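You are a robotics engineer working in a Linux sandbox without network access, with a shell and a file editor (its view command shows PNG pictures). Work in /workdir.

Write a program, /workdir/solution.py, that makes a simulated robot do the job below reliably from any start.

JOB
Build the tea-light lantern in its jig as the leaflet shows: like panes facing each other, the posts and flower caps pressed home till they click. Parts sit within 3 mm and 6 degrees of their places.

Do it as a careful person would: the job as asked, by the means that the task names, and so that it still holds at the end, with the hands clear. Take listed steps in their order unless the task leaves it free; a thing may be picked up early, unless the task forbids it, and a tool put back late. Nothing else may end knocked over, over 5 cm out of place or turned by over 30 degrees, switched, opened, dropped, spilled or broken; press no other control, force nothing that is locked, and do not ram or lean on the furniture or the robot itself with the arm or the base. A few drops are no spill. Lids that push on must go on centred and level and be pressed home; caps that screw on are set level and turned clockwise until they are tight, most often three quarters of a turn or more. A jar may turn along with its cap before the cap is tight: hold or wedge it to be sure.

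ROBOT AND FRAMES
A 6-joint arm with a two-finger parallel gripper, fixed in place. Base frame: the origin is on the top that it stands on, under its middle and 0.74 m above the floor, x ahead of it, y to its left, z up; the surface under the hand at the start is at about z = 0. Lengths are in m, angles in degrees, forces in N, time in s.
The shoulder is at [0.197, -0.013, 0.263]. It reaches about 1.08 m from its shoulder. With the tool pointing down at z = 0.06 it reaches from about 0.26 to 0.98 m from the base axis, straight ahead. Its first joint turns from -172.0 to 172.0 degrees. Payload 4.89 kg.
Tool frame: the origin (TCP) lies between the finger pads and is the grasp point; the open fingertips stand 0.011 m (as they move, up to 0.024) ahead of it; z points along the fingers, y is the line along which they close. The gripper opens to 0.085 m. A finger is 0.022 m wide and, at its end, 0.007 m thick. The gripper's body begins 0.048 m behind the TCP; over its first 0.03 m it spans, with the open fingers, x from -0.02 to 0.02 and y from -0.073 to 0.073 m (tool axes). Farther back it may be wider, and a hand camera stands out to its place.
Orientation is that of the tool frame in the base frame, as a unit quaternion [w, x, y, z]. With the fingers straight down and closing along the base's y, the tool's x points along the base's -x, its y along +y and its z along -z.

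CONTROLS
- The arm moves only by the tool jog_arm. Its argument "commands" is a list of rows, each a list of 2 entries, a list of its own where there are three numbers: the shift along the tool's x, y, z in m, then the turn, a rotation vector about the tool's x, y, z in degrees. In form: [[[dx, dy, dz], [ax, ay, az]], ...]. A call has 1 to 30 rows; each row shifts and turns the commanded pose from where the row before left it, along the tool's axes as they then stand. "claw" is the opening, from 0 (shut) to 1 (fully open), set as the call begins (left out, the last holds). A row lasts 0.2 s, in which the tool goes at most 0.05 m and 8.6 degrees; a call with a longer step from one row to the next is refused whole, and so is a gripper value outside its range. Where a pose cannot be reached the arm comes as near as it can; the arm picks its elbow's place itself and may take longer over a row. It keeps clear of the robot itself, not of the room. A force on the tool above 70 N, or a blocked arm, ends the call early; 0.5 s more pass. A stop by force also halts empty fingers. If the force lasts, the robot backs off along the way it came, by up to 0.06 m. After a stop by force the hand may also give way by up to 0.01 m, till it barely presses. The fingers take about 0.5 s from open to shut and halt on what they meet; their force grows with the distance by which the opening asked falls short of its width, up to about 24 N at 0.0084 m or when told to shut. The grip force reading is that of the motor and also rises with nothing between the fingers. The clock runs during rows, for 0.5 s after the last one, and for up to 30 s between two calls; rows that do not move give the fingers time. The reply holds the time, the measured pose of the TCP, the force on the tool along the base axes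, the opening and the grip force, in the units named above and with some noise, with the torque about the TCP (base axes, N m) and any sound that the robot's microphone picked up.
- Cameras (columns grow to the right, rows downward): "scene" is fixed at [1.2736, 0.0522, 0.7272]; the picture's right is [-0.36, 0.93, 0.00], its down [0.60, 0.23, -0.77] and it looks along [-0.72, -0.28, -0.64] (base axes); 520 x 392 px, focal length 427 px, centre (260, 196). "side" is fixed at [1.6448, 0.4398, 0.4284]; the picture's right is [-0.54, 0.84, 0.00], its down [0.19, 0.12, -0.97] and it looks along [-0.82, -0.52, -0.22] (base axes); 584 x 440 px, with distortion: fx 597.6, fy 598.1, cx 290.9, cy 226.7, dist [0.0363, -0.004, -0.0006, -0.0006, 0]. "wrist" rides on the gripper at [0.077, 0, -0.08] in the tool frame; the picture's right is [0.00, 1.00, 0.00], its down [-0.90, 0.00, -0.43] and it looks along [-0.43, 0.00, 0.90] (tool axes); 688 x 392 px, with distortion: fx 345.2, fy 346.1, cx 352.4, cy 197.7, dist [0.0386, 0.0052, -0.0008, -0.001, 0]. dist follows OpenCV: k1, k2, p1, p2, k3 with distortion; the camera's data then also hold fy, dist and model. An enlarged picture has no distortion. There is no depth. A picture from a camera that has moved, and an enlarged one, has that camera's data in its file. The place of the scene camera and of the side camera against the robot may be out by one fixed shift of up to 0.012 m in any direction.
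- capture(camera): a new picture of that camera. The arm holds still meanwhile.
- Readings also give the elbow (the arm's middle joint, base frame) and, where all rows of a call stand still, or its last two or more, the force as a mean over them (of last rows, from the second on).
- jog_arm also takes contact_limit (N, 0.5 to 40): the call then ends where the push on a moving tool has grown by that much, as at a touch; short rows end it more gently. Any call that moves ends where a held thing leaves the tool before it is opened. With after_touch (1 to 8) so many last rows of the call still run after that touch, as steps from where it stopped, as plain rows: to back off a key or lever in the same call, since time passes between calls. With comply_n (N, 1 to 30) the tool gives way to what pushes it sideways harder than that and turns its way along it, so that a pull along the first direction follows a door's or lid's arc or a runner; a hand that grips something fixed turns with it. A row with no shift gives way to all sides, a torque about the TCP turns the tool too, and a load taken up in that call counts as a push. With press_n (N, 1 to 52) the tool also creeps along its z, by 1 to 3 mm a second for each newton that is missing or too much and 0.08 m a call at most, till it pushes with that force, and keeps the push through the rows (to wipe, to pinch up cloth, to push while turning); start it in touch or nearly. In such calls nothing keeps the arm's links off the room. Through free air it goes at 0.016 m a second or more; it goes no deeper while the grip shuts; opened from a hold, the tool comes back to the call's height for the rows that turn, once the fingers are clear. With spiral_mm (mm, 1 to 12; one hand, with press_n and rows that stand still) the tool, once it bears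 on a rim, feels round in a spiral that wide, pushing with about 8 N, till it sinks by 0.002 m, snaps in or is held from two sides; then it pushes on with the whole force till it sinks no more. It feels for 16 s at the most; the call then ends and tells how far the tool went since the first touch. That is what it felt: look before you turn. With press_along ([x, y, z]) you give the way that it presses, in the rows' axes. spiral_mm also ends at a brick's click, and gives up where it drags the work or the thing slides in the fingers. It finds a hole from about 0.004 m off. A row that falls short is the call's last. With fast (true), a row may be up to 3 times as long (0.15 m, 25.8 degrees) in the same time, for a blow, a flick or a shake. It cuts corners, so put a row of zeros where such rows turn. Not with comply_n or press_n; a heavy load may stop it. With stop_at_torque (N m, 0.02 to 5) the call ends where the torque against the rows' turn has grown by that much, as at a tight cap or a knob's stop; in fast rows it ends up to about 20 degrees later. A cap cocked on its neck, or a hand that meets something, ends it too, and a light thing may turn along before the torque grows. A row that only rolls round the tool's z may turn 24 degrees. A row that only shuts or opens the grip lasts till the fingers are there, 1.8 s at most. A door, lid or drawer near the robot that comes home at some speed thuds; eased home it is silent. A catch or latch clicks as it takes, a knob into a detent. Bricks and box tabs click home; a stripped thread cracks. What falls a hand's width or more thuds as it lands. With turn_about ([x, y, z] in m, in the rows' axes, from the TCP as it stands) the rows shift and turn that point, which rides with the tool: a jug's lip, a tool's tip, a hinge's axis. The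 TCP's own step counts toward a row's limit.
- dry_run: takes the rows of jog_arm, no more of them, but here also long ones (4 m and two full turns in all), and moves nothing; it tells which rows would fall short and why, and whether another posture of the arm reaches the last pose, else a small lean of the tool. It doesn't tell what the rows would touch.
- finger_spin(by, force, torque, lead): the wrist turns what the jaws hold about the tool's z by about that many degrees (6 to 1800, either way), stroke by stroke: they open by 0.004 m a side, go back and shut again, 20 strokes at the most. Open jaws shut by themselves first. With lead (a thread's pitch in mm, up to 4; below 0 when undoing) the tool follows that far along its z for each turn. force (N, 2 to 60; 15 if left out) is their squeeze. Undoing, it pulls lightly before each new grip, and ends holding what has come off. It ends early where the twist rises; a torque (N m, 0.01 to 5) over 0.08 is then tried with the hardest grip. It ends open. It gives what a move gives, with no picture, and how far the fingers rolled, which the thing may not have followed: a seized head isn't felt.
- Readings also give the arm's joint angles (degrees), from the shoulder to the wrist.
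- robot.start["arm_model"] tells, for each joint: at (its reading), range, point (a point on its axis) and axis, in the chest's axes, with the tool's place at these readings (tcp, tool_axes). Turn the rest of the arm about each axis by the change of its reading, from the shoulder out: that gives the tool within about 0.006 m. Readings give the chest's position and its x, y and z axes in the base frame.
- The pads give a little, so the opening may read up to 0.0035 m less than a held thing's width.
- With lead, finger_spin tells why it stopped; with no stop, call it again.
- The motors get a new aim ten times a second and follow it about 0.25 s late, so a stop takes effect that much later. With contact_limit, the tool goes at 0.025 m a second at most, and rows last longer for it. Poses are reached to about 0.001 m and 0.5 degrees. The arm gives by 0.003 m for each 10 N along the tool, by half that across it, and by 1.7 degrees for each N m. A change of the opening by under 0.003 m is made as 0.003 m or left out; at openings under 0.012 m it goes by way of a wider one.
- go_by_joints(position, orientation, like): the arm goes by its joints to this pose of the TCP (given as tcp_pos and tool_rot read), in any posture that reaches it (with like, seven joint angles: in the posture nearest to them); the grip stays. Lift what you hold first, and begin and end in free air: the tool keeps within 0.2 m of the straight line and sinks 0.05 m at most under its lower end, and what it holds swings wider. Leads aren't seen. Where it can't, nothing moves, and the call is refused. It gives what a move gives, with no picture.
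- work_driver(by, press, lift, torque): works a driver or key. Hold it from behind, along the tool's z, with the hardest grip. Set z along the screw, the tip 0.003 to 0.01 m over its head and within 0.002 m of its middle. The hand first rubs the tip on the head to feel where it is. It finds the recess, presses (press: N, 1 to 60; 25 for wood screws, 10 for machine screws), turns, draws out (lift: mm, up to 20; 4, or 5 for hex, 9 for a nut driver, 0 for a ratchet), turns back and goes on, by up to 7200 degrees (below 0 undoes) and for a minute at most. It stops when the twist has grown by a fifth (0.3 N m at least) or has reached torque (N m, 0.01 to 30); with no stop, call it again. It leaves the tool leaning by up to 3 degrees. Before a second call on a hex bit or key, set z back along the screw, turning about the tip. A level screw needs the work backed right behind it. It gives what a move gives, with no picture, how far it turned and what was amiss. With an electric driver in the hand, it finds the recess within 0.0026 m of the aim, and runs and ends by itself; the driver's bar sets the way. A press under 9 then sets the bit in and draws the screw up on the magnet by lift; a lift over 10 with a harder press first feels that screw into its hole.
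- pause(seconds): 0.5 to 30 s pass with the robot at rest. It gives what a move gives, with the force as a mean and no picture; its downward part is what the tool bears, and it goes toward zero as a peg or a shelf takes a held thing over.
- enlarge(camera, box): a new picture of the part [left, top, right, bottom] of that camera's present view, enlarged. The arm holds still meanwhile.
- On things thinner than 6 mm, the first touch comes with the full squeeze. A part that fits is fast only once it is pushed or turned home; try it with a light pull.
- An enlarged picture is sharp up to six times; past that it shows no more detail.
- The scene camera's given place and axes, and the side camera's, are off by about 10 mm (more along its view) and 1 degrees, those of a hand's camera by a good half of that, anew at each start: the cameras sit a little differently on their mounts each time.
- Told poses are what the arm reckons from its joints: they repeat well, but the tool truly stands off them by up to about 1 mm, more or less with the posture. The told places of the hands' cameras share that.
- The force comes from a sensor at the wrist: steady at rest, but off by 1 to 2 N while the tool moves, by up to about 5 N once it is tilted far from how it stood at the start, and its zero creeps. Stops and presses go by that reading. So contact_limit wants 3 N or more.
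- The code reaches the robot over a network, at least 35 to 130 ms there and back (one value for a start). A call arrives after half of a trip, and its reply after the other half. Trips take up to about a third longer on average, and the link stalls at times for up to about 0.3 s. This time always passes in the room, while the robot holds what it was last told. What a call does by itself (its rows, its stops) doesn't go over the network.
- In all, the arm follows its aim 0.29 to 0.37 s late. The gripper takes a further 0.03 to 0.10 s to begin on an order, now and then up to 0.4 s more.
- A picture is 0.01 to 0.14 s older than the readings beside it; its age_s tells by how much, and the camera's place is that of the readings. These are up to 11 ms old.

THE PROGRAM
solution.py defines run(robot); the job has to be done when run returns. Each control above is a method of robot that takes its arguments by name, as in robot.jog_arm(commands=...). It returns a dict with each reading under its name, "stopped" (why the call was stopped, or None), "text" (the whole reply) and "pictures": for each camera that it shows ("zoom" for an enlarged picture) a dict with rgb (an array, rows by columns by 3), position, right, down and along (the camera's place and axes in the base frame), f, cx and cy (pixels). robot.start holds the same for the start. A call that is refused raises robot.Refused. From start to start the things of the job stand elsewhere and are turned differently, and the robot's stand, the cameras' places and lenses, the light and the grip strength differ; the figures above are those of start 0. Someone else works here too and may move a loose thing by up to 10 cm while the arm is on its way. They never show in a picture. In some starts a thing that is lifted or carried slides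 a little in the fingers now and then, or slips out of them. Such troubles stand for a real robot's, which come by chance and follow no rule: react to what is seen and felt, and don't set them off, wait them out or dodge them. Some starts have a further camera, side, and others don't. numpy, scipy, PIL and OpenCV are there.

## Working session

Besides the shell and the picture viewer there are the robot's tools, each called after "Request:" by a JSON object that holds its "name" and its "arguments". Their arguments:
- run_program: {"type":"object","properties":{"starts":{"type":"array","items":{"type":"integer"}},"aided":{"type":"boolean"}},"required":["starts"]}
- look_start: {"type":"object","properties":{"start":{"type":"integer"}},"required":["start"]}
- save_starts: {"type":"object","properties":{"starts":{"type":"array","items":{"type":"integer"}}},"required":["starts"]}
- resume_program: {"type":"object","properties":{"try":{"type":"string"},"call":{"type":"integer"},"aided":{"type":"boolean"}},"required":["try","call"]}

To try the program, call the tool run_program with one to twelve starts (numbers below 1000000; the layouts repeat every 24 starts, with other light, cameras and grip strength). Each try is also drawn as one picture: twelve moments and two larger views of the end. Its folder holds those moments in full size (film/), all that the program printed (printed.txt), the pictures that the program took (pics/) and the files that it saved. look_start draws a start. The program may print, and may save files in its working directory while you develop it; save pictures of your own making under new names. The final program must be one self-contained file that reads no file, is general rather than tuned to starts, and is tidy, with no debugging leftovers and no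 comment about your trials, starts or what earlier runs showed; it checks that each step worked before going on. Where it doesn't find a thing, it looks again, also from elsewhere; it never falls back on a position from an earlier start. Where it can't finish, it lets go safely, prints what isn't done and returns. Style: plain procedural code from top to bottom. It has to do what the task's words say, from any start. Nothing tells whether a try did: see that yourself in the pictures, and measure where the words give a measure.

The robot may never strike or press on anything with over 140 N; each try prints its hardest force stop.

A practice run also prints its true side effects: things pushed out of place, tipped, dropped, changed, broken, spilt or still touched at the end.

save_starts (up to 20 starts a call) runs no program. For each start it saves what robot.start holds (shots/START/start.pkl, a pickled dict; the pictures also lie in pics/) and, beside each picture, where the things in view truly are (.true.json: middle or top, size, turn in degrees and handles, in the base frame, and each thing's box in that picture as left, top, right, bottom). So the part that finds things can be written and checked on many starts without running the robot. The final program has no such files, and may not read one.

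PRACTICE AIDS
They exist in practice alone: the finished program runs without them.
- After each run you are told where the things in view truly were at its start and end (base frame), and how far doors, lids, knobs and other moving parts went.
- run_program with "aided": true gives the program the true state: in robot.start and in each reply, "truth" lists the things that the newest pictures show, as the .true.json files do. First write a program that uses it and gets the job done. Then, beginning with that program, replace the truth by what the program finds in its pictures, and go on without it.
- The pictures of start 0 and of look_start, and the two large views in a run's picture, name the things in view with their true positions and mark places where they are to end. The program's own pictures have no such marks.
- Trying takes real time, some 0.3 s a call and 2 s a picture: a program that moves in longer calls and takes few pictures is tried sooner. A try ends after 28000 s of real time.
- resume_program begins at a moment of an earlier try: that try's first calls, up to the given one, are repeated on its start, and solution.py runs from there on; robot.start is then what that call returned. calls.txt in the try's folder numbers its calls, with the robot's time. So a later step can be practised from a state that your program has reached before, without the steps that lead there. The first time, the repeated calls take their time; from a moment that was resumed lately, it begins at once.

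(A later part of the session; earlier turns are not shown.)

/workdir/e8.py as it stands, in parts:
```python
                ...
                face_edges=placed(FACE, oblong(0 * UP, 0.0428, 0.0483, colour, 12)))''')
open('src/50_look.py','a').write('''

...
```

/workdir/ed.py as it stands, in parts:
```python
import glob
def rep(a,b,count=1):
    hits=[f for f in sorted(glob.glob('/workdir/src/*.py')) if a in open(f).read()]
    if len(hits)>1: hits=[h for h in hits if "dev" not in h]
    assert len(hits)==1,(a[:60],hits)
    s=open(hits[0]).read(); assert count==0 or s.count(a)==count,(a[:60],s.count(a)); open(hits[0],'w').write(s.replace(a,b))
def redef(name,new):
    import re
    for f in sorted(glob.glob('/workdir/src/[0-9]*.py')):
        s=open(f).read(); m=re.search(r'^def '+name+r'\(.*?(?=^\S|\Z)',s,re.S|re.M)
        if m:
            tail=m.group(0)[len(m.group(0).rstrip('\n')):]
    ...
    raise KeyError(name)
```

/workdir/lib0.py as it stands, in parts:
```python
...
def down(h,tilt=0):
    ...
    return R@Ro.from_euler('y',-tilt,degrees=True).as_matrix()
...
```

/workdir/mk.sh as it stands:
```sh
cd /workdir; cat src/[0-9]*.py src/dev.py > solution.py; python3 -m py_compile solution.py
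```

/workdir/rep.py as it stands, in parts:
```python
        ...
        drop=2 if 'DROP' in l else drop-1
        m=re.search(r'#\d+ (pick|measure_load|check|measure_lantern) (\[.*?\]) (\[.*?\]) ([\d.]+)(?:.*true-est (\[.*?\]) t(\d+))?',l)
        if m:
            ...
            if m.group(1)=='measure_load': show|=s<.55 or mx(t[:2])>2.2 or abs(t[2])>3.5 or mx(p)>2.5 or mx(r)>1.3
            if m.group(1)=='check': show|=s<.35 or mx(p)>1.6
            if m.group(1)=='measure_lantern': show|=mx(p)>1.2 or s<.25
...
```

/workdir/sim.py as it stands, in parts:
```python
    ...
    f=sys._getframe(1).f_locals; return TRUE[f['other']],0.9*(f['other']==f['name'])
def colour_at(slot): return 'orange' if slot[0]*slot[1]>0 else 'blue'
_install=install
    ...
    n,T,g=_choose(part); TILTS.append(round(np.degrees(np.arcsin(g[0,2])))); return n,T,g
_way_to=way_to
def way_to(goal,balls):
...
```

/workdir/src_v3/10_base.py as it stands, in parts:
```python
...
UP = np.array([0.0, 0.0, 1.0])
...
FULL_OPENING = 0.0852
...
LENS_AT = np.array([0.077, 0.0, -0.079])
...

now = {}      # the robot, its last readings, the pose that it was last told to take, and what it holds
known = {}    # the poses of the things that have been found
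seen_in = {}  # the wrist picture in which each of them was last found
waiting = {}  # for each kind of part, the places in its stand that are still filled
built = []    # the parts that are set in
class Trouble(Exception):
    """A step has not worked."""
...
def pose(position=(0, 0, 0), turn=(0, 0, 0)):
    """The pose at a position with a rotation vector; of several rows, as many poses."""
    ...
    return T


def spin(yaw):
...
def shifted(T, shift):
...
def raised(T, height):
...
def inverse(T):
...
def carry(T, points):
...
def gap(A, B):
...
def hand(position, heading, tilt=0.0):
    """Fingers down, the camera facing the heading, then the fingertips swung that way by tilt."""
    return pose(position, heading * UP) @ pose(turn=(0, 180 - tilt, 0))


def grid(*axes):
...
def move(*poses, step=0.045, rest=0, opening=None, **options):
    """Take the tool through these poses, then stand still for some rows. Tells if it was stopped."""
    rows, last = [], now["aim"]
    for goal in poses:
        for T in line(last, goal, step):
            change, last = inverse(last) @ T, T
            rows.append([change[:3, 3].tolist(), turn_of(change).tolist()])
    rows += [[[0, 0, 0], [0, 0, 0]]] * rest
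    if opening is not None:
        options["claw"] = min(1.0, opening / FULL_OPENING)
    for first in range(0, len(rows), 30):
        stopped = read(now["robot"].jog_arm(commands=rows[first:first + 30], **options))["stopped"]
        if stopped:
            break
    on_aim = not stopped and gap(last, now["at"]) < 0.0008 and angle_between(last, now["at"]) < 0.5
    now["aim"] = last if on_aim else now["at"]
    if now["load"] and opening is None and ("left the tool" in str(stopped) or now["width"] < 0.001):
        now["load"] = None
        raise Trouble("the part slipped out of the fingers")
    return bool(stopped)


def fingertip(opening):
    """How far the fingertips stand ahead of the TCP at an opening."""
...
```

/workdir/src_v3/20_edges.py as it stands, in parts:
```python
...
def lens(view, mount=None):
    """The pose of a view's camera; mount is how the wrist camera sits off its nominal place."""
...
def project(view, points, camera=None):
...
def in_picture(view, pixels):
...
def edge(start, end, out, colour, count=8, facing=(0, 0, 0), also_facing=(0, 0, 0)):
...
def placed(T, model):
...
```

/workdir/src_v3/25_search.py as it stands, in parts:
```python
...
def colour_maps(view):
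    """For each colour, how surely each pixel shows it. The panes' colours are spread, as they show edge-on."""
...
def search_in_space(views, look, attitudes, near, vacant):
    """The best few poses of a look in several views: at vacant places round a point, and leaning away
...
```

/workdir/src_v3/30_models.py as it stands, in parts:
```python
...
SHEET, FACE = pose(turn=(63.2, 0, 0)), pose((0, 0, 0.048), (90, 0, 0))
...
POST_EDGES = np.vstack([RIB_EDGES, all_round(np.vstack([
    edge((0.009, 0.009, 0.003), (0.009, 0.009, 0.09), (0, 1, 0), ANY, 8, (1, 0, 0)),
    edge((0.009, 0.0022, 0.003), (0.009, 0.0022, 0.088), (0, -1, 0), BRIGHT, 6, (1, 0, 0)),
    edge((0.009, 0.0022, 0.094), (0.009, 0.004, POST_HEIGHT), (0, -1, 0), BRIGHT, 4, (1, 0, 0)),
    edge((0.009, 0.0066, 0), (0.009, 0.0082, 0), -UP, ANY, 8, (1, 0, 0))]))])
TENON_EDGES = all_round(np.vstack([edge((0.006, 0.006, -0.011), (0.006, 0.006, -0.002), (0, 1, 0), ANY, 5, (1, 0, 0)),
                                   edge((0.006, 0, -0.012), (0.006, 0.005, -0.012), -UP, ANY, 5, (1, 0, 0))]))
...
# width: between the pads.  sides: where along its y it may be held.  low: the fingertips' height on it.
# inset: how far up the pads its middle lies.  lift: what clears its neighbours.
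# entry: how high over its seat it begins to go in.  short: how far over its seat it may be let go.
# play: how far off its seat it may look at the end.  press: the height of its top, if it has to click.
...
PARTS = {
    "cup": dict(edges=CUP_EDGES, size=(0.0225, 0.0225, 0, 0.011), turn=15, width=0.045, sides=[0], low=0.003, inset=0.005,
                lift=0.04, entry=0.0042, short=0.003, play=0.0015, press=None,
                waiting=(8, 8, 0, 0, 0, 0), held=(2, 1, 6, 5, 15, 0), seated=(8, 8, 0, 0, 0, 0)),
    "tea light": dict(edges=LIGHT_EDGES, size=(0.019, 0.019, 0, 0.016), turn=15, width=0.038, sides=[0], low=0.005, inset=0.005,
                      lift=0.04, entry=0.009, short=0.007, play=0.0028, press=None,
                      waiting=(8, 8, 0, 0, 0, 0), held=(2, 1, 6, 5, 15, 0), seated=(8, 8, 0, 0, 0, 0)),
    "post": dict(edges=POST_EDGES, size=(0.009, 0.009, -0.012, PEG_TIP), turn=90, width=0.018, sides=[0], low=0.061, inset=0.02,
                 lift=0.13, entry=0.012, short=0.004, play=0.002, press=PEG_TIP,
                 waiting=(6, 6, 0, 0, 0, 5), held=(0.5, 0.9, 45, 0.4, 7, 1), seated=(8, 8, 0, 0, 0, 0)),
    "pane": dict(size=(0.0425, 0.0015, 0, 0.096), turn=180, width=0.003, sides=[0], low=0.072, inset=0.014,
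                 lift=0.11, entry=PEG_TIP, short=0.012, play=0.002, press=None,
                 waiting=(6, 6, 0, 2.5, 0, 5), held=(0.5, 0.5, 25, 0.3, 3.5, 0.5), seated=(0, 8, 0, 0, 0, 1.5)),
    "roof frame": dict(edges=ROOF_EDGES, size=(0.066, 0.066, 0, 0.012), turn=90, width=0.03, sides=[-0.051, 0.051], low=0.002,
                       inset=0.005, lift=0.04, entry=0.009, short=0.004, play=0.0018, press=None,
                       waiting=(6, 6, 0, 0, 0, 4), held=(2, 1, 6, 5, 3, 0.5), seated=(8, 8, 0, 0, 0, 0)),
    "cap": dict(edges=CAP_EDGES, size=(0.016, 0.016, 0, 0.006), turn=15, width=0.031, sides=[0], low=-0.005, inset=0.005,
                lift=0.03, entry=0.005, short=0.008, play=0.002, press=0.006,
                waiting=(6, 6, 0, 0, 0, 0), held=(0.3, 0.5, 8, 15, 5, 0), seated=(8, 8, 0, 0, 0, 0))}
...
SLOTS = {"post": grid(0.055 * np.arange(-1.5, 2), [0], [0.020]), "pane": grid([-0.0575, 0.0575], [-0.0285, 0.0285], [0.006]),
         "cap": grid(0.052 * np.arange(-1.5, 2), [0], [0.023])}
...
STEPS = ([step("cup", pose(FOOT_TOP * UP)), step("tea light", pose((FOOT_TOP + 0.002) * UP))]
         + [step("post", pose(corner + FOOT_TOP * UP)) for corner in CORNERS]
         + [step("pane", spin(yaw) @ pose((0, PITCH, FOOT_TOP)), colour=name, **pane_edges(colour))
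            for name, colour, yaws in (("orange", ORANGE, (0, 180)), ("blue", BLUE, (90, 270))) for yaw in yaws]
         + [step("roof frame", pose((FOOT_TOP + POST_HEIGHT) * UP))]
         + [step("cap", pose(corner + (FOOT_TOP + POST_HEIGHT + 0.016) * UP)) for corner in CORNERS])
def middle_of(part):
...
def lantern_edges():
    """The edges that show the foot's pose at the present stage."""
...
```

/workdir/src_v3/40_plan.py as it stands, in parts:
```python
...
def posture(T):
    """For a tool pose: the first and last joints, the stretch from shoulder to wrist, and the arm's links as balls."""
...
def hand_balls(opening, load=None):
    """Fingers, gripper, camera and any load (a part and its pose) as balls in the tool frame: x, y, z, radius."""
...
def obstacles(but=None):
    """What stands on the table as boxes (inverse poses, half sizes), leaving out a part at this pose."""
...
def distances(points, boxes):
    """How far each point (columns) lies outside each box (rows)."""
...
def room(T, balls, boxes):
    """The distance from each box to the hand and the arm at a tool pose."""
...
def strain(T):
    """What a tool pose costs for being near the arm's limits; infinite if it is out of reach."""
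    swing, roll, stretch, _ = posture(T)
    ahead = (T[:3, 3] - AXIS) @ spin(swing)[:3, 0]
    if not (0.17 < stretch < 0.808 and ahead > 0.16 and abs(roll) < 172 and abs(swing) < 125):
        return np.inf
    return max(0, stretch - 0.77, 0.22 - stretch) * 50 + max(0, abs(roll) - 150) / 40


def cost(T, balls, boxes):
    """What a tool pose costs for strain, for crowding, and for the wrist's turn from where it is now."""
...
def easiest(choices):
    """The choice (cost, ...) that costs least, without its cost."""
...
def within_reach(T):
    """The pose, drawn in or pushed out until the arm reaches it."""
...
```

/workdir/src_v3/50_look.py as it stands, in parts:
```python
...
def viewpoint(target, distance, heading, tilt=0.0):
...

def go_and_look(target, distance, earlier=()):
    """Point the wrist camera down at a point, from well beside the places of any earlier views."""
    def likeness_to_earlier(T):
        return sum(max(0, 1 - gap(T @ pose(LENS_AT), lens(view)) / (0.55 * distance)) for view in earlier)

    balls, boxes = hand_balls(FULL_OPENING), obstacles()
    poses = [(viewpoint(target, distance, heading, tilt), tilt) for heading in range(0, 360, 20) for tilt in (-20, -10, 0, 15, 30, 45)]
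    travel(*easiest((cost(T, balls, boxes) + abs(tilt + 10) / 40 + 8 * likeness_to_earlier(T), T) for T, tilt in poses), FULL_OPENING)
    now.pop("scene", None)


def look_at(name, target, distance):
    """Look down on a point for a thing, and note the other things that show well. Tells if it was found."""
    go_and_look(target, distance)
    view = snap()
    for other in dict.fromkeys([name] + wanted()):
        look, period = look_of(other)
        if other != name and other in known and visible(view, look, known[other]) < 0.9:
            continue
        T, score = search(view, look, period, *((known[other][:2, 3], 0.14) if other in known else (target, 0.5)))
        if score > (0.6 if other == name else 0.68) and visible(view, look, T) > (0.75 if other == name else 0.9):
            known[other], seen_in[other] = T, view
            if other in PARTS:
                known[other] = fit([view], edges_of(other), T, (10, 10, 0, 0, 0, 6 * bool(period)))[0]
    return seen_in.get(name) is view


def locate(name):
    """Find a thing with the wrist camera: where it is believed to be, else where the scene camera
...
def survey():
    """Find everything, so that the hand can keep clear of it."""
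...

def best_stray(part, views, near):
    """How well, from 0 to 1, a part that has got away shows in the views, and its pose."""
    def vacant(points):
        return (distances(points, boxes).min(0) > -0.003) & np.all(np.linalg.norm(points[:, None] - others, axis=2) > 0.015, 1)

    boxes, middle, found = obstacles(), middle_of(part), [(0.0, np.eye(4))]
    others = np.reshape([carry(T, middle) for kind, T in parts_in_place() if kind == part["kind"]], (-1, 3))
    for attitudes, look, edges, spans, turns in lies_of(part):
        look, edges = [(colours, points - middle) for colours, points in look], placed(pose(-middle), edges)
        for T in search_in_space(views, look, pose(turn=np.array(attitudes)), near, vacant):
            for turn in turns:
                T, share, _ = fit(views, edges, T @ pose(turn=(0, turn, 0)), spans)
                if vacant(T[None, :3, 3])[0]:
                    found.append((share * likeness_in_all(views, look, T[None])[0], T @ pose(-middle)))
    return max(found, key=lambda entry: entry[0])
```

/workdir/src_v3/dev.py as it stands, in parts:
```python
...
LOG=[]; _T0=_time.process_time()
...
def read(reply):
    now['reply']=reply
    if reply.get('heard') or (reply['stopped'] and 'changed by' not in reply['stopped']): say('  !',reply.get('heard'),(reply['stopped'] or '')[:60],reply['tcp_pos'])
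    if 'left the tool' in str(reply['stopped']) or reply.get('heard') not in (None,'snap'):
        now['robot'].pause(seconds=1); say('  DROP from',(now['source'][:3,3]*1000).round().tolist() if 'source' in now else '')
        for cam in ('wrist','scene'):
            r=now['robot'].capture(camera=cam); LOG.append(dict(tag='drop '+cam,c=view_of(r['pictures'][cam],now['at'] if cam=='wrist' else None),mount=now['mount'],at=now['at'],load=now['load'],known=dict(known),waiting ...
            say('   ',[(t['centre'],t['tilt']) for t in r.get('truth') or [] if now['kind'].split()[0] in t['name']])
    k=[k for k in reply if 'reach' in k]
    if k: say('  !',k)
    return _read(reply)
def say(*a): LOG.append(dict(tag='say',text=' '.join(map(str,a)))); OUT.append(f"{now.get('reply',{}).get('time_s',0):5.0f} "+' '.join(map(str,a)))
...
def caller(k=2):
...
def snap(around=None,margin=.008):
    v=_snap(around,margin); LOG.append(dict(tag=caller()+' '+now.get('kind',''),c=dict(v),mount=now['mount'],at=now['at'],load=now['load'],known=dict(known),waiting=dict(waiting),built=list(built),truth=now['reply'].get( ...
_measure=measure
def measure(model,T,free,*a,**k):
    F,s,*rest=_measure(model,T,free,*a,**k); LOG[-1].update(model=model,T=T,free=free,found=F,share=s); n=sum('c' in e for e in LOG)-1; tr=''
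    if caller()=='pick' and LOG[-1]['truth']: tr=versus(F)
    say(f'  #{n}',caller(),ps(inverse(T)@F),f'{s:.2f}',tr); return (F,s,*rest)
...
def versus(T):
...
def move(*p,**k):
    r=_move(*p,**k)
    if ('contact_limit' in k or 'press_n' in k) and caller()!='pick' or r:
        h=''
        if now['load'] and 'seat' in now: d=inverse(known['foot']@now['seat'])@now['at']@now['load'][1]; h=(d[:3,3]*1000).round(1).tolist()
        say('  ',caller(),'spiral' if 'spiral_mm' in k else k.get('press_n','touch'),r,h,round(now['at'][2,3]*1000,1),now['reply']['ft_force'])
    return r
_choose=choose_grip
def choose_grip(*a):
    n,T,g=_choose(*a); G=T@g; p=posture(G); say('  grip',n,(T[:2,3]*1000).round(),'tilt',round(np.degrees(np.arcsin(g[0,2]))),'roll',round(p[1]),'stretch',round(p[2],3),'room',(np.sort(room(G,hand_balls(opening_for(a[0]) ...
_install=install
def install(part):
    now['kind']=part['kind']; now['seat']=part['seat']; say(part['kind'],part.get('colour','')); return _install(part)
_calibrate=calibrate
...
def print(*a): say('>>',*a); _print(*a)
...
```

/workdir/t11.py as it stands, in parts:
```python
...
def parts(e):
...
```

```bash
cd /workdir && cat > e12.py <<'E'
from ed import *
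rep('''    """Fingers down, the camera facing the heading, then the fingertips swung that way by tilt."""''',
    '''    """Fingers down, the camera facing the heading, then the fingertips swung that way by tilt, which lowers the camera."""''')
rep('''    now["aim"] = last if on_aim else now["at"]
    if now["load"] and opening is None and ("left the tool" in str(stopped) or now["width"] < 0.001):
        now["load"] = None
        raise Trouble("the part slipped out of the fingers")
''','''    now["aim"] = last if on_aim else now["at"]
    if now["load"]:
        now["trail"][1:] = [now["at"][:3, 3]]
        if "left the tool" in str(stopped) or now["width"] < 0.001:
            now["load"] = None
            raise Trouble("it slipped out of the fingers")
''')
rep('''now = {}      # the robot, its last readings, the pose that it was last told to take, and what it holds
''','''now = {}      # the robot, its readings, its aim, its load, and the trail of the part that is on its way
''')
rep('''# inset: how far up the pads its middle lies.  lift: what clears its neighbours.
''','''# inset: how far up the pads its middle lies.  hover, lift: what clears it, and what clears its neighbours.
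''')
rep('''lift=0.04, entry=0.0042''','''hover=0.033, lift=0.04, entry=0.0042''')
rep('''lift=0.04, entry=0.009, short=0.007''','''hover=0.036, lift=0.04, entry=0.009, short=0.007''')
rep('''lift=0.13, entry''','''hover=0.071, lift=0.13, entry''')
rep('''lift=0.11, entry''','''hover=0.049, lift=0.11, entry''')
rep('''inset=0.005, lift=0.04, entry=0.009, short=0.004''','''inset=0.005, hover=0.035, lift=0.04, entry=0.009, short=0.004''')
rep('''lift=0.03, entry''','''hover=0.036, lift=0.03, entry''')
rep('''abs(roll) < 172 and abs(swing) < 125):''','''abs(roll) < 172 and abs(swing) < 125 and T[2, 2] < -0.4):''')
redef('go_and_look','''
def go_and_look(target, distance, earlier=()):
    """Point the wrist camera down at a point, from well beside the places of any earlier views. Tells if it could."""
    def likeness_to_earlier(T):
        return sum(max(0, 1 - gap(T @ pose(LENS_AT), lens(view)) / (0.55 * distance)) for view in earlier)

    balls, boxes = hand_balls(FULL_OPENING), obstacles()
    poses = [(viewpoint(target, distance, heading, tilt), tilt) for heading in range(0, 360, 20) for tilt in (-20, -10, 0, 15, 30, 45)]
    costs = [cost(T, balls, boxes) + abs(tilt + 10) / 40 + 8 * likeness_to_earlier(T) for T, tilt in poses]
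    if min(costs) < np.inf:
        travel(poses[np.argmin(costs)][0], FULL_OPENING)
        now.pop("scene", None)
    return min(costs) < np.inf
''')
rep('''    go_and_look(target, distance)
    view = snap()
''','''    if not go_and_look(target, distance):
        return False
    view = snap()
''')
rep('''        for T in search_in_space(views, look, pose(turn=np.array(attitudes)), near, vacant):
''','''        for T in search_in_space(views, look, pose(turn=np.array(attitudes)), near, vacant) + [T @ pose(middle) for T in hints]:
''')
rep('''def best_stray(part, views, near):
    """How well, from 0 to 1, a part that has got away shows in the views, and its pose."""
''','''def best_stray(part, views, near, hints):
    """How well, from 0 to 1, a part that has got away shows near a point or at some likely poses, and its pose."""
''')
open('src/50_look.py','a').write('''

def right_way_up(part, views, T):
    """A pane's outline is the same upside down, but its picture is not."""
    def shade(z):
        points = carry(T @ FACE, grid(np.linspace(-0.012, 0.012, 9), z + np.linspace(-0.004, 0.004, 3), [0]))
        return np.mean([cv2.remap(view["rgb"], np.float32(project(view, points)[None]), None, cv2.INTER_LINEAR)[0]
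                        @ part["outline"][0, 15:] for view in views])

    if part["kind"] == "pane" and T[2, 2] < 0.7 and shade(0.008) + shade(0.016) < shade(-0.008) + shade(-0.016):
        return T @ pose(2 * middle_of(part), (0, 180, 0))
    return T


def find_stray(part):
    """Search for a part that has got away: back along its trail, then all over the table. What shows
    from afar is measured from close by."""
    source, lost = now["trail"][0], now["trail"][-1]
    spots = list(np.linspace(lost, source, 1 + int(np.linalg.norm((lost - source)[:2]) / 0.2 + 0.6)) * [1, 1, 0])
    for spot in sorted(known["foot"][:3, 3] + grid(*[np.arange(-0.6, 0.7, 0.2)] * 2, [0]), key=lambda spot: np.linalg.norm(spot - lost)):
        if np.linalg.norm(spot - spots, axis=1).min() > 0.12 and distances([spot + 0.21 * UP], obstacles()).min() > 0.05:
            spots.append(spot)
    corners = grid([-1, 1], [-1, 1], [0]) * (0.015 + max(part["size"][0], part["size"][3] / 2))
    for near in spots[:20]:
        near, hints = near + 0.02 * UP, [now["source"], known["foot"] @ part["seat"]]
        for distance, needed in ((0.38, 0.2), (0.25, 0.38)):
            views = []
            while len(views) < 3 and go_and_look(near, distance, views):
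                views.append(snap(near + corners if distance < 0.3 else None))
            score, T = best_stray(part, views, near, hints) if views else (0.0, None)
            if score < needed:
                break
            near, hints = carry(T, middle_of(part)), hints + [T]
        else:
            return right_way_up(part, views, T)
    raise Trouble("it was not found again")
''')
open('src/60_job.py','w').write('''

# ---------------------------------------------------------------- holding a part
# A hold is a part together with the tool's pose in its frame.

TILTS = (0, -10, 10, -20, 20, -30, 30, -40, 40)


def holds(part, tilts=TILTS, rest=np.eye(4), over=0, **changes):
    """The holds on a part that rests in a pose, at these tilts of the tool, the best first. A tilted finger
    holds a flat part with its lower corner. over: how far the part is turned over when it is put down."""
    part, result = dict(part, rest=rest, over=over, best_tilt=tilts[0], **changes), []
    tip = fingertip(part["width"])
    for tilt, side in grid(tilts, part["sides"]):
        corner = np.clip(tilt / 3000, -0.006, 0.006) * (part["inset"] < 0.01)
        T = hand((0, side, 0), 0, tilt) @ pose((-corner, 0, part["inset"] - tip))
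        T = raised(T, part["low"] - carry(T, grid([-0.011, 0.011], [0], [tip]))[:, 2].min())
        result.append(dict(part, tilt=tilt, grip=inverse(rest) @ T))
    return result


def stray_holds(part):
    """The holds on a part that may lie anyhow."""
    kind, slanted = part["kind"], (-45, -55, -35, 0)
    if kind == "tea light":
        return holds(part) + holds(part, low=0.011)
    if kind == "cap":
        overturned = pose(0.006 * UP, (0, 180, 0))
        return holds(part, low=0.0015) + holds(part, (-65,), overturned, 120, low=0.001) + holds(part, (-65, 0), overturned, low=0.001)[1:]
    if kind == "post":
        return holds(part) + holds(part, slanted, pose((-0.07, 0, 0.009), (0, 90, 0)), low=0.002, inset=0.009, hover=0.06, lift=0.04,
                                   held_edges=np.vstack([POST_EDGES, TENON_EDGES]), held=(3, 0.9, 20, 0.4, 10, 1))
    if kind == "pane":
        aslant = dict(held_edges=part["outline"], short=0.042, lift=0.04)
        flat = pose((-0.08, 0, 0.0015), (0, 90, 0)) @ spin(90)
        return (holds(part) + holds(part, slanted, flat, width=0.085, low=0.0, inset=0.005, held=(0.9, 3, 10, 10, 0.5, 0.5), **aslant)
                + holds(part, slanted, pose((-0.08, 0, 0.0425), (0, 90, 0)), low=0.055, held=(3, 0.5, 10, 0.3, 10, 0.5), **aslant))
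    return holds(part)


def opening_for(hold):
    return min(FULL_OPENING, hold["width"] + 0.014)


def ways_in(hold, held):
    """Each way round that a held part can be set in: its cost, and the seat turned that way."""
    balls, boxes = hand_balls(opening_for(hold)), obstacles()
    turned = [hold["seat"] @ spin(yaw) for yaw in range(0, 360, hold["turn"])]
    return [(cost(raised(known["foot"] @ T @ inverse(held), hold["short"]), balls, boxes), T) for T in turned]


def choose_hold(holds, places):
    """The easiest hold on any of the parts at these poses, and that pose turned to suit it. A hold that
    leaves no way in comes last, as the part has to be put down and taken anew."""
    choices = []
    for hold in holds:
        bother, balls = abs(hold["tilt"] - hold["best_tilt"]) / 8, hand_balls(opening_for(hold))
        if bother < min((choice[0] for choice in choices), default=np.inf):
            bother += min(12, *(choice[0] / 4 for choice in ways_in(hold, inverse(hold["grip"]))))
            for place in places:
                boxes = obstacles(but=place)
                choices += [(bother + cost(raised(T @ hold["grip"], 0.002), balls, boxes) + strain(raised(T @ hold["grip"], hold["lift"])), hold, T)
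                            for T in (place @ spin(yaw) for yaw in range(0, 360, hold["turn"])) if T[2, :3] @ hold["rest"][2, :3] > 0.7]
    return easiest(choices)


def backed_off(T, distance):
    """A tool pose moved up in the plane of its pads."""
    return shifted(T, distance * (UP - T[2, 1] * T[:3, 1]))


def approach(hold, place):
    """Go over a part, and measure it if it stands upright. Gives its pose, and whether it is there."""
    travel(backed_off(place @ hold["grip"], hold["hover"]), opening_for(hold))
    if place[2, 2] < 0.995:
        return place, True
    found, share = measure(hold["edges"], place, hold["waiting"])
    return pose((*found[:2, 3], place[2, 3]), np.degrees(np.arctan2(found[1, 0], found[0, 0])) * UP), share > 0.35


def take(hold, place):
    """Lower the fingers round a part, grip it and lift it clear."""
    grasp = place @ hold["grip"]
    now.update(aim=now["at"], clicked=False)
    move(backed_off(grasp, hold["hover"] - 0.015))
    if move(grasp, step=0.005, contact_limit=5):
        height = (now["at"] - grasp)[2, 3]
        if height > 0.002:
            raise Trouble("the fingers met something on their way down")
        grasp = raised(grasp, height + 0.002)
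        move(grasp)
    move(rest=1, opening=0)
    if abs(now["width"] - hold["width"]) > min(0.004, hold["width"] / 2):
        raise Trouble("the fingers did not close on it")
    now["load"] = hold, inverse(grasp) @ place
    move(raised(grasp, 0.025), step=0.01)
    move(raised(grasp, hold["lift"]), step=0.03)


def release():
    hold, now["load"] = now["load"][0], None
    move(rest=1, opening=opening_for(hold))
    move(within_reach(raised(now["at"], hold["hover"])))


def put_down():
    """Set the held part down on a free spot near the jig, where it is easier to take again."""
    hold, boxes, choices = now["load"][0], obstacles(), []
    balls, tilt = hand_balls(opening_for(hold), now["load"]), hold["tilt"] + hold["over"]
    height = -(carry(hand((0, 0, 0), 0, tilt), balls[:, :3])[:, 2] - balls[:, 3]).min()
    for radius, bearing, heading in grid([0.18, 0.24], range(0, 360, 20), range(0, 360, 30)):
        spot = carry(known["foot"], radius * spin(bearing)[:3, 0])
        T, again = hand(spot + (height + 0.005) * UP, heading, tilt), hand(spot + 0.03 * UP, heading, 0 if hold["over"] else hold["best_tilt"])
        crowding = max(0, 0.09 - distances([spot], boxes)[1:].min()) * 100
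        choices.append((cost(T, balls, boxes) + cost(again, hand_balls(opening_for(hold)), boxes) + crowding, T))
    T, = easiest(choices)
    travel(raised(T, 0.02))
    if hold["over"]:
        move(T, step=0.005, contact_limit=4)
    else:
        move(raised(T, -0.008), step=0.005, contact_limit=4)
    release()


def let_go():
    """Put down what is held, or else open the fingers a little and rise clear."""
    if now["load"]:
        put_down()
    move(rest=1, opening=now["width"] + 0.012)
    move(within_reach(raised(now["at"], np.clip(0.2 - now["at"][2, 3], 0.02, 0.07))))


# ---------------------------------------------------------------- the steps

def colour_at(place):
    pixels = project(seen_in["pane"], carry(place, grid(np.linspace(-0.04, 0.04, 9), [0], [0.093])))
    columns, rows = np.rint(pixels[in_picture(seen_in["pane"], pixels)]).astype(int).T
    return max(("orange", "blue"), key=lambda colour: colour_maps(seen_in["pane"])[colour][rows, columns].sum())


def fetch(part):
    """Take the handiest of the waiting parts. From here on it has a trail, by which it can be found again."""
    kind = part["kind"]
    for _ in range(3):
        locate(kind)
        places = known[kind] @ pose(waiting[kind])
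        hold, place = choose_hold(holds(part), [T for T in places if kind != "pane" or colour_at(T) == part["colour"]])
        found, there = approach(hold, place)
        if there:
            break
    waiting[kind] = waiting[kind][[gap(T, place) > 0.001 for T in places]]
    now.update(source=found, trail=[place[:3, 3]])
    if not there:
        raise Trouble("it is not where it was seen")
    take(hold, found)


def retrieve(part):
    """Find a part that has got away and take it again, unless it turns out to sit on its seat."""
    place, seat = find_stray(part), known["foot"] @ part["seat"]
    now.update(source=place, trail=[place[:3, 3]])
    if gap(place, seat) > part["play"] or place[2, 2] < 0.997:
        hold, place = choose_hold(stray_holds(part), [place])
        found, there = approach(hold, place)
        if not there:
            raise Trouble("it is not where it was seen")
        take(hold, found)


def measure_load():
    """Measure how the part sits in the fingers, where it may have slid or swung. A round part rights
    itself on its seat, so only its place counts."""
    hold, held = now["load"]
    pivot = pose(carry(inverse(held), (fingertip(hold["width"]) - hold["inset"]) * UP))
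    believed = now["at"] @ held @ pivot
    found, share = measure(placed(inverse(pivot), hold.get("held_edges", hold["edges"])), believed, hold["held"])
    if hold["turn"] < 90:
        found[:3, :3] = believed[:3, :3]
    if share > 0.3:
        now["load"] = hold, inverse(now["at"]) @ found @ inverse(pivot)


def measure_lantern():
    """Follow the foot through the play that it has in its jig."""
    foot, share = measure(lantern_edges(), known["foot"], (2, 2, 0, 0, 0, 1))
    if share > 0.3 and gap(foot, known["foot"]) < 0.003:
        known["foot"] = foot


def set_in():
    """Bring the held part over its seat and lower it in, feeling for the way if it lands on an edge."""
    hold = now["load"][0]
    seat, = easiest(ways_in(*now["load"]))

    def tool_at(height):
        return raised(known["foot"] @ seat @ inverse(now["load"][1]), height)

    def height():
        return (inverse(known["foot"] @ seat) @ now["at"] @ now["load"][1])[2, 3]

    for _ in range(3):
        travel(tool_at(hold["entry"] + max(0.032, hold["hover"] - 0.015)))
        measure_load()
        if now["at"][2, 2] < -0.85:
            measure_lantern()
        now["aim"] = now["at"]
        move(tool_at(hold["entry"] + 0.008), rest=3)
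        now["aim"] = now["at"]
        move(tool_at(hold["entry"] + 0.003), tool_at(max(-0.002, hold["short"] - 0.015)), step=0.005, contact_limit=5)
        feel = {}
        while hold["kind"] != "pane" and height() > hold["short"]:
            before = height()
            move(rest=4, press_n=8, press_along=(-now["at"][2, :3]).tolist(), **feel)
            if before - height() < 0.0015 and feel:
                break
            feel = {"spiral_mm": 3} if before - height() < 0.0015 else {}
        if height() < hold["short"]:
            return release()
        move(raised(now["at"], hold["entry"] + 0.02 - height()), step=0.01)
    raise Trouble("it would not go in")


def is_seated(part):
    """Look from above whether a part sits on its seat; one that is yet to click stands a little proud."""
    hold, place = choose_hold(holds(part), [raised(known["foot"] @ part["seat"], part["short"])])
    place = raised(place, (0.001 if part["press"] else 0) - part["short"])
    travel(raised(place @ hold["grip"], hold["hover"]), opening_for(hold))
    found, share = measure(part.get("seated_edges", part["edges"]), place, part["seated"])
    return share > 0.25 and gap(found, place) < part["play"]


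def press_home(part):
    """Press on a part with the shut fingers until it clicks."""
    place = known["foot"] @ part["seat"]
    top = carry(place, (part["press"] + fingertip(0)) * UP)
    balls, boxes = hand_balls(0), obstacles()
    heading = np.degrees(np.arctan2(-now["at"][0, 1], now["at"][1, 1]))
    T, = easiest((cost(T, balls, boxes), T) for T in (hand(top, heading + turn) for turn in range(0, 360, 30)))
    move(raised(T, 0.02), raised(T, 0.01), opening=0, rest=3)
    now["aim"] = now["at"]
    if move(raised(T, 0.005), raised(T, -0.004), step=0.004, contact_limit=4):
        for force in (20, 28, 36):
            move(rest=3, press_n=force)
            if now["clicked"]:
                break
    move(raised(now["at"], 0.04))
    if not now["clicked"]:
        raise Trouble("it did not click home")


def bring_to_seat(part):
    """Get a part onto its seat, from where it waits or from where it has got to."""
    if not now["trail"]:
        fetch(part)
    elif not is_seated(part):
        retrieve(part)
    if now["load"]:
        set_in()
        if not is_seated(part):
            raise Trouble("it does not sit right")


def install(part):
    """Do one step of the leaflet, trying again from wherever a failed try leaves the part."""
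    now["trail"] = []
    for attempt in range(8):
        try:
            if attempt:
                let_go()
            bring_to_seat(part)
            if part["press"]:
                press_home(part)
            built.append(part)
            return
        except (Trouble, now["robot"].Refused) as trouble:
            print(f"The {part['kind']}: {trouble}.")
    raise Trouble(f"the {part['kind']} could not be set in")


def run(robot):
    for table in (now, known, seen_in, waiting, built):
        table.clear()
    now.update(robot=robot, load=None, mount=np.eye(4))
    read(robot.start)
    now["aim"] = now["at"]
    waiting.update({kind: SLOTS.get(kind, np.zeros((1, 3))) for kind in PARTS})
    try:
        survey()
        for part in STEPS:
            install(part)
        print("The lantern is built.")
    except (Trouble, robot.Refused) as trouble:
        print(f"Stopped, as {trouble}. Not done: {', '.join(part['kind'] for part in STEPS[len(built):])}.")
    try:
        let_go()
    except (Trouble, robot.Refused) as trouble:
        print(f"The hand is not clear, as {trouble}.")
''')
s=open('src/dev.py').read()
s=s.replace("now['source'][:3,3]*1000","now['source'][:3,3]*1000").replace("caller()=='pick'","caller()=='approach'").replace("caller()!='pick'","caller()!='xx'")
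a=s.index('_choose=choose_grip'); b=s.index('_install=install')
s=s[:a]+'''_choose=choose_hold
def choose_hold(*a):
    h,T=_choose(*a); G=T@h['grip']; p=posture(G)
    if caller()!='is_seated': say('  NOTE grip' if caller()=='retrieve' else '  grip',(T[:2,3]*1000).round(),'tilt',h['tilt'],'low',h['low'],'roll',round(p[1]),'stretch',round(p[2],3),'room',(np.sort(room(G,hand_balls(opening_for(h)),obstacles(but=T)))[:3]*1000).round())
    return h,T
_best=best_stray
def best_stray(part,views,near,hints):
    s,T=_best(part,views,near,hints); say(f"  NOTE #{sum('c' in e for e in LOG)-1} stray {len(views)} views",(near[:2]*1000).round().tolist(),f'{s:.2f}',(carry(T,middle_of(part))*1000).round().tolist(),'t',round(np.degrees(np.arccos(np.clip(T[2,2],-1,1)))),versus(T))
    LOG[-1].update(stray=T,near=near,hints=hints,nviews=len(views),k=len(built))
    for v in views: v.pop('maps',None)
    return s,T
DROPS={}; ONLY=None
_travel=travel
def travel(goal,opening=None):
    k=now.get('k')
    if now['load'] and k in DROPS:
        f=DROPS.pop(k); rng=np.random.default_rng(k+int(abs(now['at'][0,3])*1e4)); way=way_to(goal,hand_balls(now['width'],now['load']))
        way=[T for T in way if T[2,3]>max(U[2,3] for U in way)-.03]; way=way[:max(1,int(len(way)*f))]; way.append(within_reach(way[-1]@pose(turn=rng.normal(size=3)*7)))
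        move(*way,rest=2); h=now['load'][0]; now['load']=None; move(rest=1,opening=h['width']+.01); now['robot'].pause(seconds=1.5); raise Trouble('DEV drop')
    return _travel(goal,opening)
'''+s[b:]
s=s.replace("now['kind']=part['kind']; now['seat']","now['k']=[p is part for p in STEPS].index(True); now['kind']=part['kind']; now['seat']")
s=s.replace("LOG.append(dict(tag=caller()+' '+now.get('kind',''),c=dict(v)","LOG.append(dict(tag=caller()+' '+now.get('kind',''),step=now.get('k'),c=dict(v)")
s=s.replace("if ('contact_limit' in k or 'press_n' in k) and caller()!='xx' or r:","if ('contact_limit' in k or 'press_n' in k) and caller()!='take' or r:")
open('src/dev.py','w').write(s)
s=open('rep.py').read().replace("pick|measure_load|check|","approach|measure_load|is_seated|").replace("=='pick'","=='approach'").replace("=='check'","=='is_seated'"); open('rep.py','w').write(s)
s=open('sim.py').read()
s=s.replace("def colour_at(slot): return 'orange' if slot[0]*slot[1]>0 else 'blue'","def colour_at(T): slot=(inverse(known['pane'])@T)[:3,3]; return 'orange' if slot[0]*slot[1]>0 else 'blue'")
a=s.index('_choose=choose_grip'); b=s.index('_way_to=way_to')
s=s[:a]+'''_choose=choose_hold
def choose_hold(*a):
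    h,T=_choose(*a)
    if h['tilt']: TILTS.append((sys._getframe(1).f_code.co_name,h['kind'],int(h['tilt'])))
    return h,T
'''+s[b:]
open('sim.py','w').write(s)
E
python3 e12.py && bash mk.sh && time python3 sim.py $(seq 0 23) 2>&1 | paste - - | cut -c1-220
```

```text
0 The lantern is built.	    442 s {'smin': 0.232, 'smax': 0.803, 'roll': 138.354, 'wall': 0.062} [('fetch', 'tea light', 30), ('fetch', 'post', -10), ('fetch', 'cap', -10), ('fetch', 'cap', -20), ('fetch', 'cap', 20), ('
1 The lantern is built.	    439 s {'smin': 0.254, 'smax': 0.806, 'roll': 157.971, 'wall': 0.082} [('fetch', 'tea light', -40), ('fetch', 'cap', 10), ('fetch', 'cap', 20), ('fetch', 'cap', 30), ('fetch', 'cap', 20)] 5
2 The lantern is built.	    432 s {'smin': 0.208, 'smax': 0.793, 'roll': 143.236, 'wall': 0.089} [('fetch', 'post', -10), ('fetch', 'post', -20), ('fetch', 'cap', -10)] 5
3 The lantern is built.	    455 s {'smin': 0.225, 'smax': 0.807, 'roll': 151.982, 'wall': 0.012} [('fetch', 'post', 10), ('fetch', 'pane', 10), ('fetch', 'pane', -40), ('fetch', 'pane', -20), ('fetch', 'pane', 30)] 5
4 The lantern is built.	    438 s {'smin': 0.221, 'smax': 0.781, 'roll': 139.736, 'wall': 0.08} [('fetch', 'post', -10), ('fetch', 'cap', 20), ('fetch', 'cap', 20), ('fetch', 'cap', 20), ('fetch', 'cap', 10)] 5
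5 The lantern is built.	    455 s {'smin': 0.218, 'smax': 0.803, 'roll': 155.512, 'wall': 0.018} [('fetch', 'tea light', 30), ('fetch', 'post', 10), ('fetch', 'post', 30), ('fetch', 'cap', -10), ('fetch', 'cap', -20)] 5
6 The lantern is built.	    450 s {'smin': 0.211, 'smax': 0.807, 'roll': 109.408, 'wall': 0.018} [('fetch', 'tea light', -20), ('fetch', 'post', 10), ('fetch', 'post', 20), ('fetch', 'pane', 20), ('fetch', 'pane', 10), (
7 The lantern is built.	    441 s {'smin': 0.208, 'smax': 0.806, 'roll': 151.695, 'wall': 0.061} [('fetch', 'post', -10), ('fetch', 'post', -20), ('fetch', 'cap', 10), ('fetch', 'cap', 10), ('fetch', 'cap', 20), ('fetch'
8 The lantern is built.	    446 s {'smin': 0.178, 'smax': 0.793, 'roll': 150.579, 'wall': 0.081} [('fetch', 'post', -10), ('fetch', 'post', -20), ('fetch', 'cap', 10), ('fetch', 'cap', 10), ('fetch', 'cap', 20), ('fetch'
9 The lantern is built.	    445 s {'smin': 0.201, 'smax': 0.808, 'roll': 151.883, 'wall': 0.057} [('fetch', 'post', -10), ('fetch', 'post', -20), ('fetch', 'cap', 10), ('fetch', 'cap', 20), ('fetch', 'cap', 20), ('fetch'
10 The lantern is built.	    441 s {'smin': 0.204, 'smax': 0.807, 'roll': 147.297, 'wall': 0.086} [('fetch', 'post', 10), ('fetch', 'post', -10), ('fetch', 'cap', -10), ('fetch', 'cap', 20)] 4
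11 The lantern is built.	    439 s {'smin': 0.204, 'smax': 0.786, 'roll': 141.02, 'wall': 0.072} [('fetch', 'post', -10), ('fetch', 'post', -20), ('fetch', 'cap', 10), ('fetch', 'cap', 20)] 4
12 The lantern is built.	    448 s {'smin': 0.222, 'smax': 0.807, 'roll': 120.345, 'wall': 0.097} [('fetch', 'pane', 10), ('fetch', 'cap', -10)] 4
13 The lantern is built.	    444 s {'smin': 0.196, 'smax': 0.794, 'roll': 162.353, 'wall': 0.048} [('fetch', 'post', 10), ('fetch', 'post', 20), ('fetch', 'pane', -10), ('fetch', 'cap', -10), ('fetch', 'cap', 20), ('fetc
14 The lantern is built.	    453 s {'smin': 0.22, 'smax': 0.799, 'roll': 135.382, 'wall': 0.021} [('fetch', 'post', 10), ('fetch', 'post', 20), ('fetch', 'pane', 20), ('fetch', 'pane', 20), ('fetch', 'cap', -10), ('fetch
15 The lantern is built.	    444 s {'smin': 0.173, 'smax': 0.793, 'roll': 144.51, 'wall': 0.051} [('fetch', 'post', 20), ('fetch', 'post', -10), ('fetch', 'cap', 10), ('fetch', 'cap', 10), ('fetch', 'cap', 20), ('fetch',
16 The lantern is built.	    445 s {'smin': 0.197, 'smax': 0.77, 'roll': 135.706, 'wall': 0.029} [('fetch', 'tea light', 40), ('fetch', 'post', -10), ('fetch', 'pane', -10)] 4
17 The lantern is built.	    433 s {'smin': 0.193, 'smax': 0.781, 'roll': 147.194, 'wall': 0.096} [('fetch', 'cap', 10), ('fetch', 'cap', 10), ('fetch', 'cap', 10), ('fetch', 'cap', 10)] 5
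18 The lantern is built.	    448 s {'smin': 0.231, 'smax': 0.769, 'roll': 120.783, 'wall': 0.03} [('fetch', 'post', 10), ('fetch', 'pane', 20), ('fetch', 'pane', 20), ('fetch', 'cap', -10), ('fetch', 'cap', -20), ('fetch
19 The lantern is built.	    443 s {'smin': 0.197, 'smax': 0.787, 'roll': 150.911, 'wall': 0.077} [('fetch', 'post', 10), ('fetch', 'post', -20), ('fetch', 'cap', 20), ('fetch', 'cap', 20), ('fetch', 'cap', 20), ('fetch'
20 The lantern is built.	    431 s {'smin': 0.21, 'smax': 0.77, 'roll': 137.498, 'wall': 0.069} [('fetch', 'post', -10), ('fetch', 'post', -20)] 4
21 The lantern is built.	    437 s {'smin': 0.195, 'smax': 0.793, 'roll': 147.406, 'wall': 0.086} [('fetch', 'post', 10), ('fetch', 'post', 20), ('fetch', 'cap', 10), ('fetch', 'cap', 30), ('fetch', 'cap', 40)] 5
22 The lantern is built.	    446 s {'smin': 0.197, 'smax': 0.796, 'roll': 150.234, 'wall': 0.063} [('fetch', 'post', -10), ('fetch', 'cap', 20), ('fetch', 'cap', 30), ('fetch', 'cap', 40)] 5
23 The lantern is built.	    445 s {'smin': 0.181, 'smax': 0.782, 'roll': 147.53, 'wall': 0.069} [('fetch', 'post', 10), ('fetch', 'post', 10), ('fetch', 'post', -20), ('fetch', 'cap', 10), ('fetch', 'cap', 20), ('fetch'
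real	1m50.430s
user	1m50.542s
sys	0m0.066s
```

```bash
cd /workdir && python3 - <<'E'
from ed import *
rep('''    move(raised(T, 0.02), raised(T, 0.01), opening=0, rest=3)
''','''    travel(raised(T, 0.01), 0)
''')
rep("def install(part):\n    now['k']=[p is part for p in STEPS].index(True);","def install(part):\n    now['k']=[p is part for p in STEPS].index(True)\n    if ONLY and now['k'] not in ONLY: return\n   ")
open('mk.sh','w').write('cd /workdir; cat src/[0-9]*.py src/dev.py > solution.py; echo "$1" >> solution.py; python3 -m py_compile solution.py\n')
E
grep -n "def install" -A4 src/dev.py; bash mk.sh "ONLY=[2,3,4,5]; DROPS={2:.3,3:.5,4:.6,5:.4}"
```

```text
82:def install(part):
83-    now['k']=[p is part for p in STEPS].index(True)
84-    if ONLY and now['k'] not in ONLY: return
85-    now['kind']=part['kind']; now['seat']=part['seat']; say(part['kind'],part.get('colour','')); return _install(part)
86-_calibrate=calibrate
```

Request:
{"name": "run_program", "arguments": {"starts": [24,25,26], "aided": true}}

```text
start 24: the program ran to its end; ended at 723 s after 318 calls; force stops 0; side effects: none; picture: runs/026_start24/film.png
truly, at the start (base frame, m): brass cup middle [0.489, -0.433, 0.006], turned 7.0 degrees; pink tea light middle [0.929, -0.476, 0.008], turned -53.0 degrees; orange pane middle [0.347, -0.329, 0.054], turned -162.0 degrees; blue pane middle [0.238, -0.364, 0.054], turned -162.0 degrees; orange pane middle [0.255, -0.418, 0.054], turned -162.0 degrees; blue pane middle [0.364, -0.384, 0.054], turned -162.0 degrees; roof frame middle [0.777, -0.284, 0.011], turned -53.0 degrees; corner post middle [0.496, -0.146, 0.068], turned 163.0 degrees; corner post middle [0.443, -0.13, 0.068], turned 163.0 degrees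; corner post middle [0.39, -0.114, 0.068], turned 163.0 degrees; corner post middle [0.338, -0.098, 0.068], turned 163.0 degrees; flower cap middle [0.935, -0.227, 0.026], turned 180.0 degrees; flower cap middle [0.935, -0.279, 0.026], turned -130.0 degrees; flower cap middle [0.935, -0.331, 0.026], turned -80.0 degrees; flower cap middle [0.935, -0.383, 0.026], turned -30.0 degrees; post stand middle [0.417, -0.122, 0.01], turned 163.0 degrees
truly, at the end (base frame, m): brass cup middle [0.489, -0.433, 0.006], turned 7.0 degrees; pink tea light middle [0.929, -0.476, 0.008], turned -53.0 degrees; orange pane middle [0.347, -0.329, 0.054], turned -162.0 degrees; blue pane middle [0.238, -0.364, 0.054], turned -162.0 degrees; orange pane middle [0.255, -0.418, 0.054], turned -162.0 degrees; blue pane middle [0.364, -0.384, 0.054], turned -162.0 degrees; roof frame middle [0.777, -0.284, 0.011], turned -53.0 degrees; corner post middle [0.599, -0.237, 0.075], turned -90.0 degrees; corner post middle [0.403, -0.145, 0.029], turned 67.0 degrees; corner post middle [0.39, -0.114, 0.068], turned 163.0 degrees; corner post middle [0.338, -0.098, 0.068], turned 163.0 degrees; flower cap middle [0.935, -0.227, 0.026], turned 180.0 degrees; flower cap middle [0.935, -0.279, 0.026], turned -130.0 degrees; flower cap middle [0.935, -0.331, 0.026], turned -80.0 degrees; flower cap middle [0.935, -0.383, 0.026], turned -30.0 degrees; post stand middle [0.417, -0.122, 0.01], turned 163.0 degrees
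The post: DEV drop.
The post: the hand has no room or reach for it.
The post: it would not go in.
The post: DEV drop.
The post: the hand has no room or reach for it.
The post: the hand has no room or reach for it.
The post: the hand has no room or reach for it.
The post: the hand has no room or reach for it.
The post: the hand has no room or reach for it.
The post: the hand has no room or reach for it.
The post: the hand has no room or reach for it.
Stopped, as the post could not be set in. Not done: tea light, post, post, post, post, pane, pane, pane, pane, roof frame, cap, cap, cap, cap.

start 25: the program ran to its end; ended at 842 s after 322 calls; force stops 0; side effects: none; picture: runs/026_start25/film.png
truly, at the start (base frame, m): brass cup middle [0.801, -0.182, 0.006], turned 99.0 degrees; pink tea light middle [1.06, -0.291, 0.008], turned 101.0 degrees; orange pane middle [0.376, -0.398, 0.054], turned -173.0 degrees; blue pane middle [0.261, -0.411, 0.054], turned -173.0 degrees; orange pane middle [0.268, -0.468, 0.054], turned -173.0 degrees; blue pane middle [0.382, -0.454, 0.054], turned -173.0 degrees; roof frame middle [0.543, -0.082, 0.011], turned 176.0 degrees; corner post middle [0.402, -0.294, 0.068], turned -172.0 degrees; corner post middle [0.347, -0.302, 0.068], turned -172.0 degrees; corner post middle [0.293, -0.31, 0.068], turned -172.0 degrees; corner post middle [0.238, -0.318, 0.068], turned -172.0 degrees; flower cap middle [0.941, -0.238, 0.026], turned -180.0 degrees; flower cap middle [0.941, -0.29, 0.026], turned -130.0 degrees; flower cap middle [0.942, -0.342, 0.026], turned -80.0 degrees; flower cap middle [0.942, -0.394, 0.026], turned -30.0 degrees; lantern foot middle [0.55, -0.285, 0.02], turned 180.0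 degrees
truly, at the end (base frame, m): brass cup middle [0.801, -0.182, 0.006], turned 99.0 degrees; pink tea light middle [1.06, -0.291, 0.008], turned 101.0 degrees; orange pane middle [0.376, -0.398, 0.054], turned -173.0 degrees; blue pane middle [0.261, -0.411, 0.054], turned -173.0 degrees; orange pane middle [0.268, -0.468, 0.054], turned -173.0 degrees; blue pane middle [0.382, -0.454, 0.054], turned -173.0 degrees; roof frame middle [0.543, -0.082, 0.011], turned 176.0 degrees; corner post middle [0.598, -0.237, 0.075], turned 180.0 degrees; corner post middle [0.335, -0.303, 0.068], turned -172.0 degrees; corner post middle [0.293, -0.31, 0.068], turned -172.0 degrees; corner post middle [0.404, -0.334, 0.033], turned -149.0 degrees; flower cap middle [0.941, -0.238, 0.026], turned -180.0 degrees; flower cap middle [0.941, -0.29, 0.026], turned -130.0 degrees; flower cap middle [0.942, -0.342, 0.026], turned -80.0 degrees; flower cap middle [0.942, -0.394, 0.026], turned -30.0 degrees; post stand middle [0.32, -0.306, 0.01], turned -172.0 degrees
The post: DEV drop.
The post: it does not sit right.
The post: it does not sit right.
The post: it does not sit right.
The post: DEV drop.
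The post: the hand has no room or reach for it.
The post: the hand has no room or reach for it.
The post: the hand has no room or reach for it.
The post: the hand has no room or reach for it.
The post: the hand has no room or reach for it.
The post: the hand has no room or reach for it.
The post: the hand has no room or reach for it.
Stopped, as the post could not be set in. Not done: tea light, post, post, post, post, pane, pane, pane, pane, roof frame, cap, cap, cap, cap.

start 26: the program ran to its end; ended at 649 s after 251 calls; force stops 0; side effects: none; picture: runs/026_start26/film.png
truly, at the start (base frame, m): brass cup middle [0.638, -0.123, 0.006], turned 7.0 degrees; pink tea light middle [0.542, -0.1, 0.008], turned -101.0 degrees; orange pane middle [0.393, -0.388, 0.054], turned -175.0 degrees; blue pane middle [0.279, -0.399, 0.054], turned -175.0 degrees; orange pane middle [0.284, -0.456, 0.054], turned -175.0 degrees; blue pane middle [0.399, -0.445, 0.054], turned -175.0 degrees; roof frame middle [0.715, -0.258, 0.011], turned -177.0 degrees; corner post middle [0.406, -0.176, 0.068], turned 163.0 degrees; corner post middle [0.354, -0.16, 0.068], turned 163.0 degrees; corner post middle [0.301, -0.144, 0.068], turned 163.0 degrees; corner post middle [0.249, -0.128, 0.068], turned 163.0 degrees; flower cap middle [0.924, -0.176, 0.026], turned 167.0 degrees; flower cap middle [0.912, -0.226, 0.026], turned -143.0 degrees; flower cap middle [0.9, -0.277, 0.026], turned -93.0 degrees; flower cap middle [0.888, -0.327, 0.026], turned -43.0 degrees
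truly, at the end (base frame, m): brass cup middle [0.638, -0.123, 0.006], turned 7.0 degrees; pink tea light middle [0.543, -0.099, 0.008], turned -102.0 degrees; orange pane middle [0.393, -0.388, 0.054], turned -175.0 degrees; blue pane middle [0.279, -0.399, 0.054], turned -175.0 degrees; orange pane middle [0.284, -0.456, 0.054], turned -175.0 degrees; blue pane middle [0.399, -0.445, 0.054], turned -175.0 degrees; roof frame middle [0.715, -0.258, 0.011], turned -177.0 degrees; corner post middle [0.522, -0.125, 0.009], turned -128.0 degrees; corner post middle [0.354, -0.16, 0.068], turned 163.0 degrees; corner post middle [0.301, -0.144, 0.068], turned 163.0 degrees; corner post middle [0.249, -0.128, 0.068], turned 163.0 degrees; flower cap middle [0.924, -0.176, 0.026], turned 167.0 degrees; flower cap middle [0.912, -0.226, 0.026], turned -143.0 degrees; flower cap middle [0.9, -0.277, 0.026], turned -93.0 degrees; flower cap middle [0.888, -0.327, 0.026], turned -43.0 degrees; lantern foot middle [0.55, -0.285, 0.02], turned -180.0 degrees
The post: DEV drop.
The post: the hand has no room or reach for it.
The post: the hand has no room or reach for it.
The post: the hand has no room or reach for it.
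The post: the hand has no room or reach for it.
The post: the hand has no room or reach for it.
The post: the hand has no room or reach for it.
The post: the hand has no room or reach for it.
Stopped, as the post could not be set in. Not done: cup, tea light, post, post, post, post, pane, pane, pane, pane, roof frame, cap, cap, cap, cap.
```

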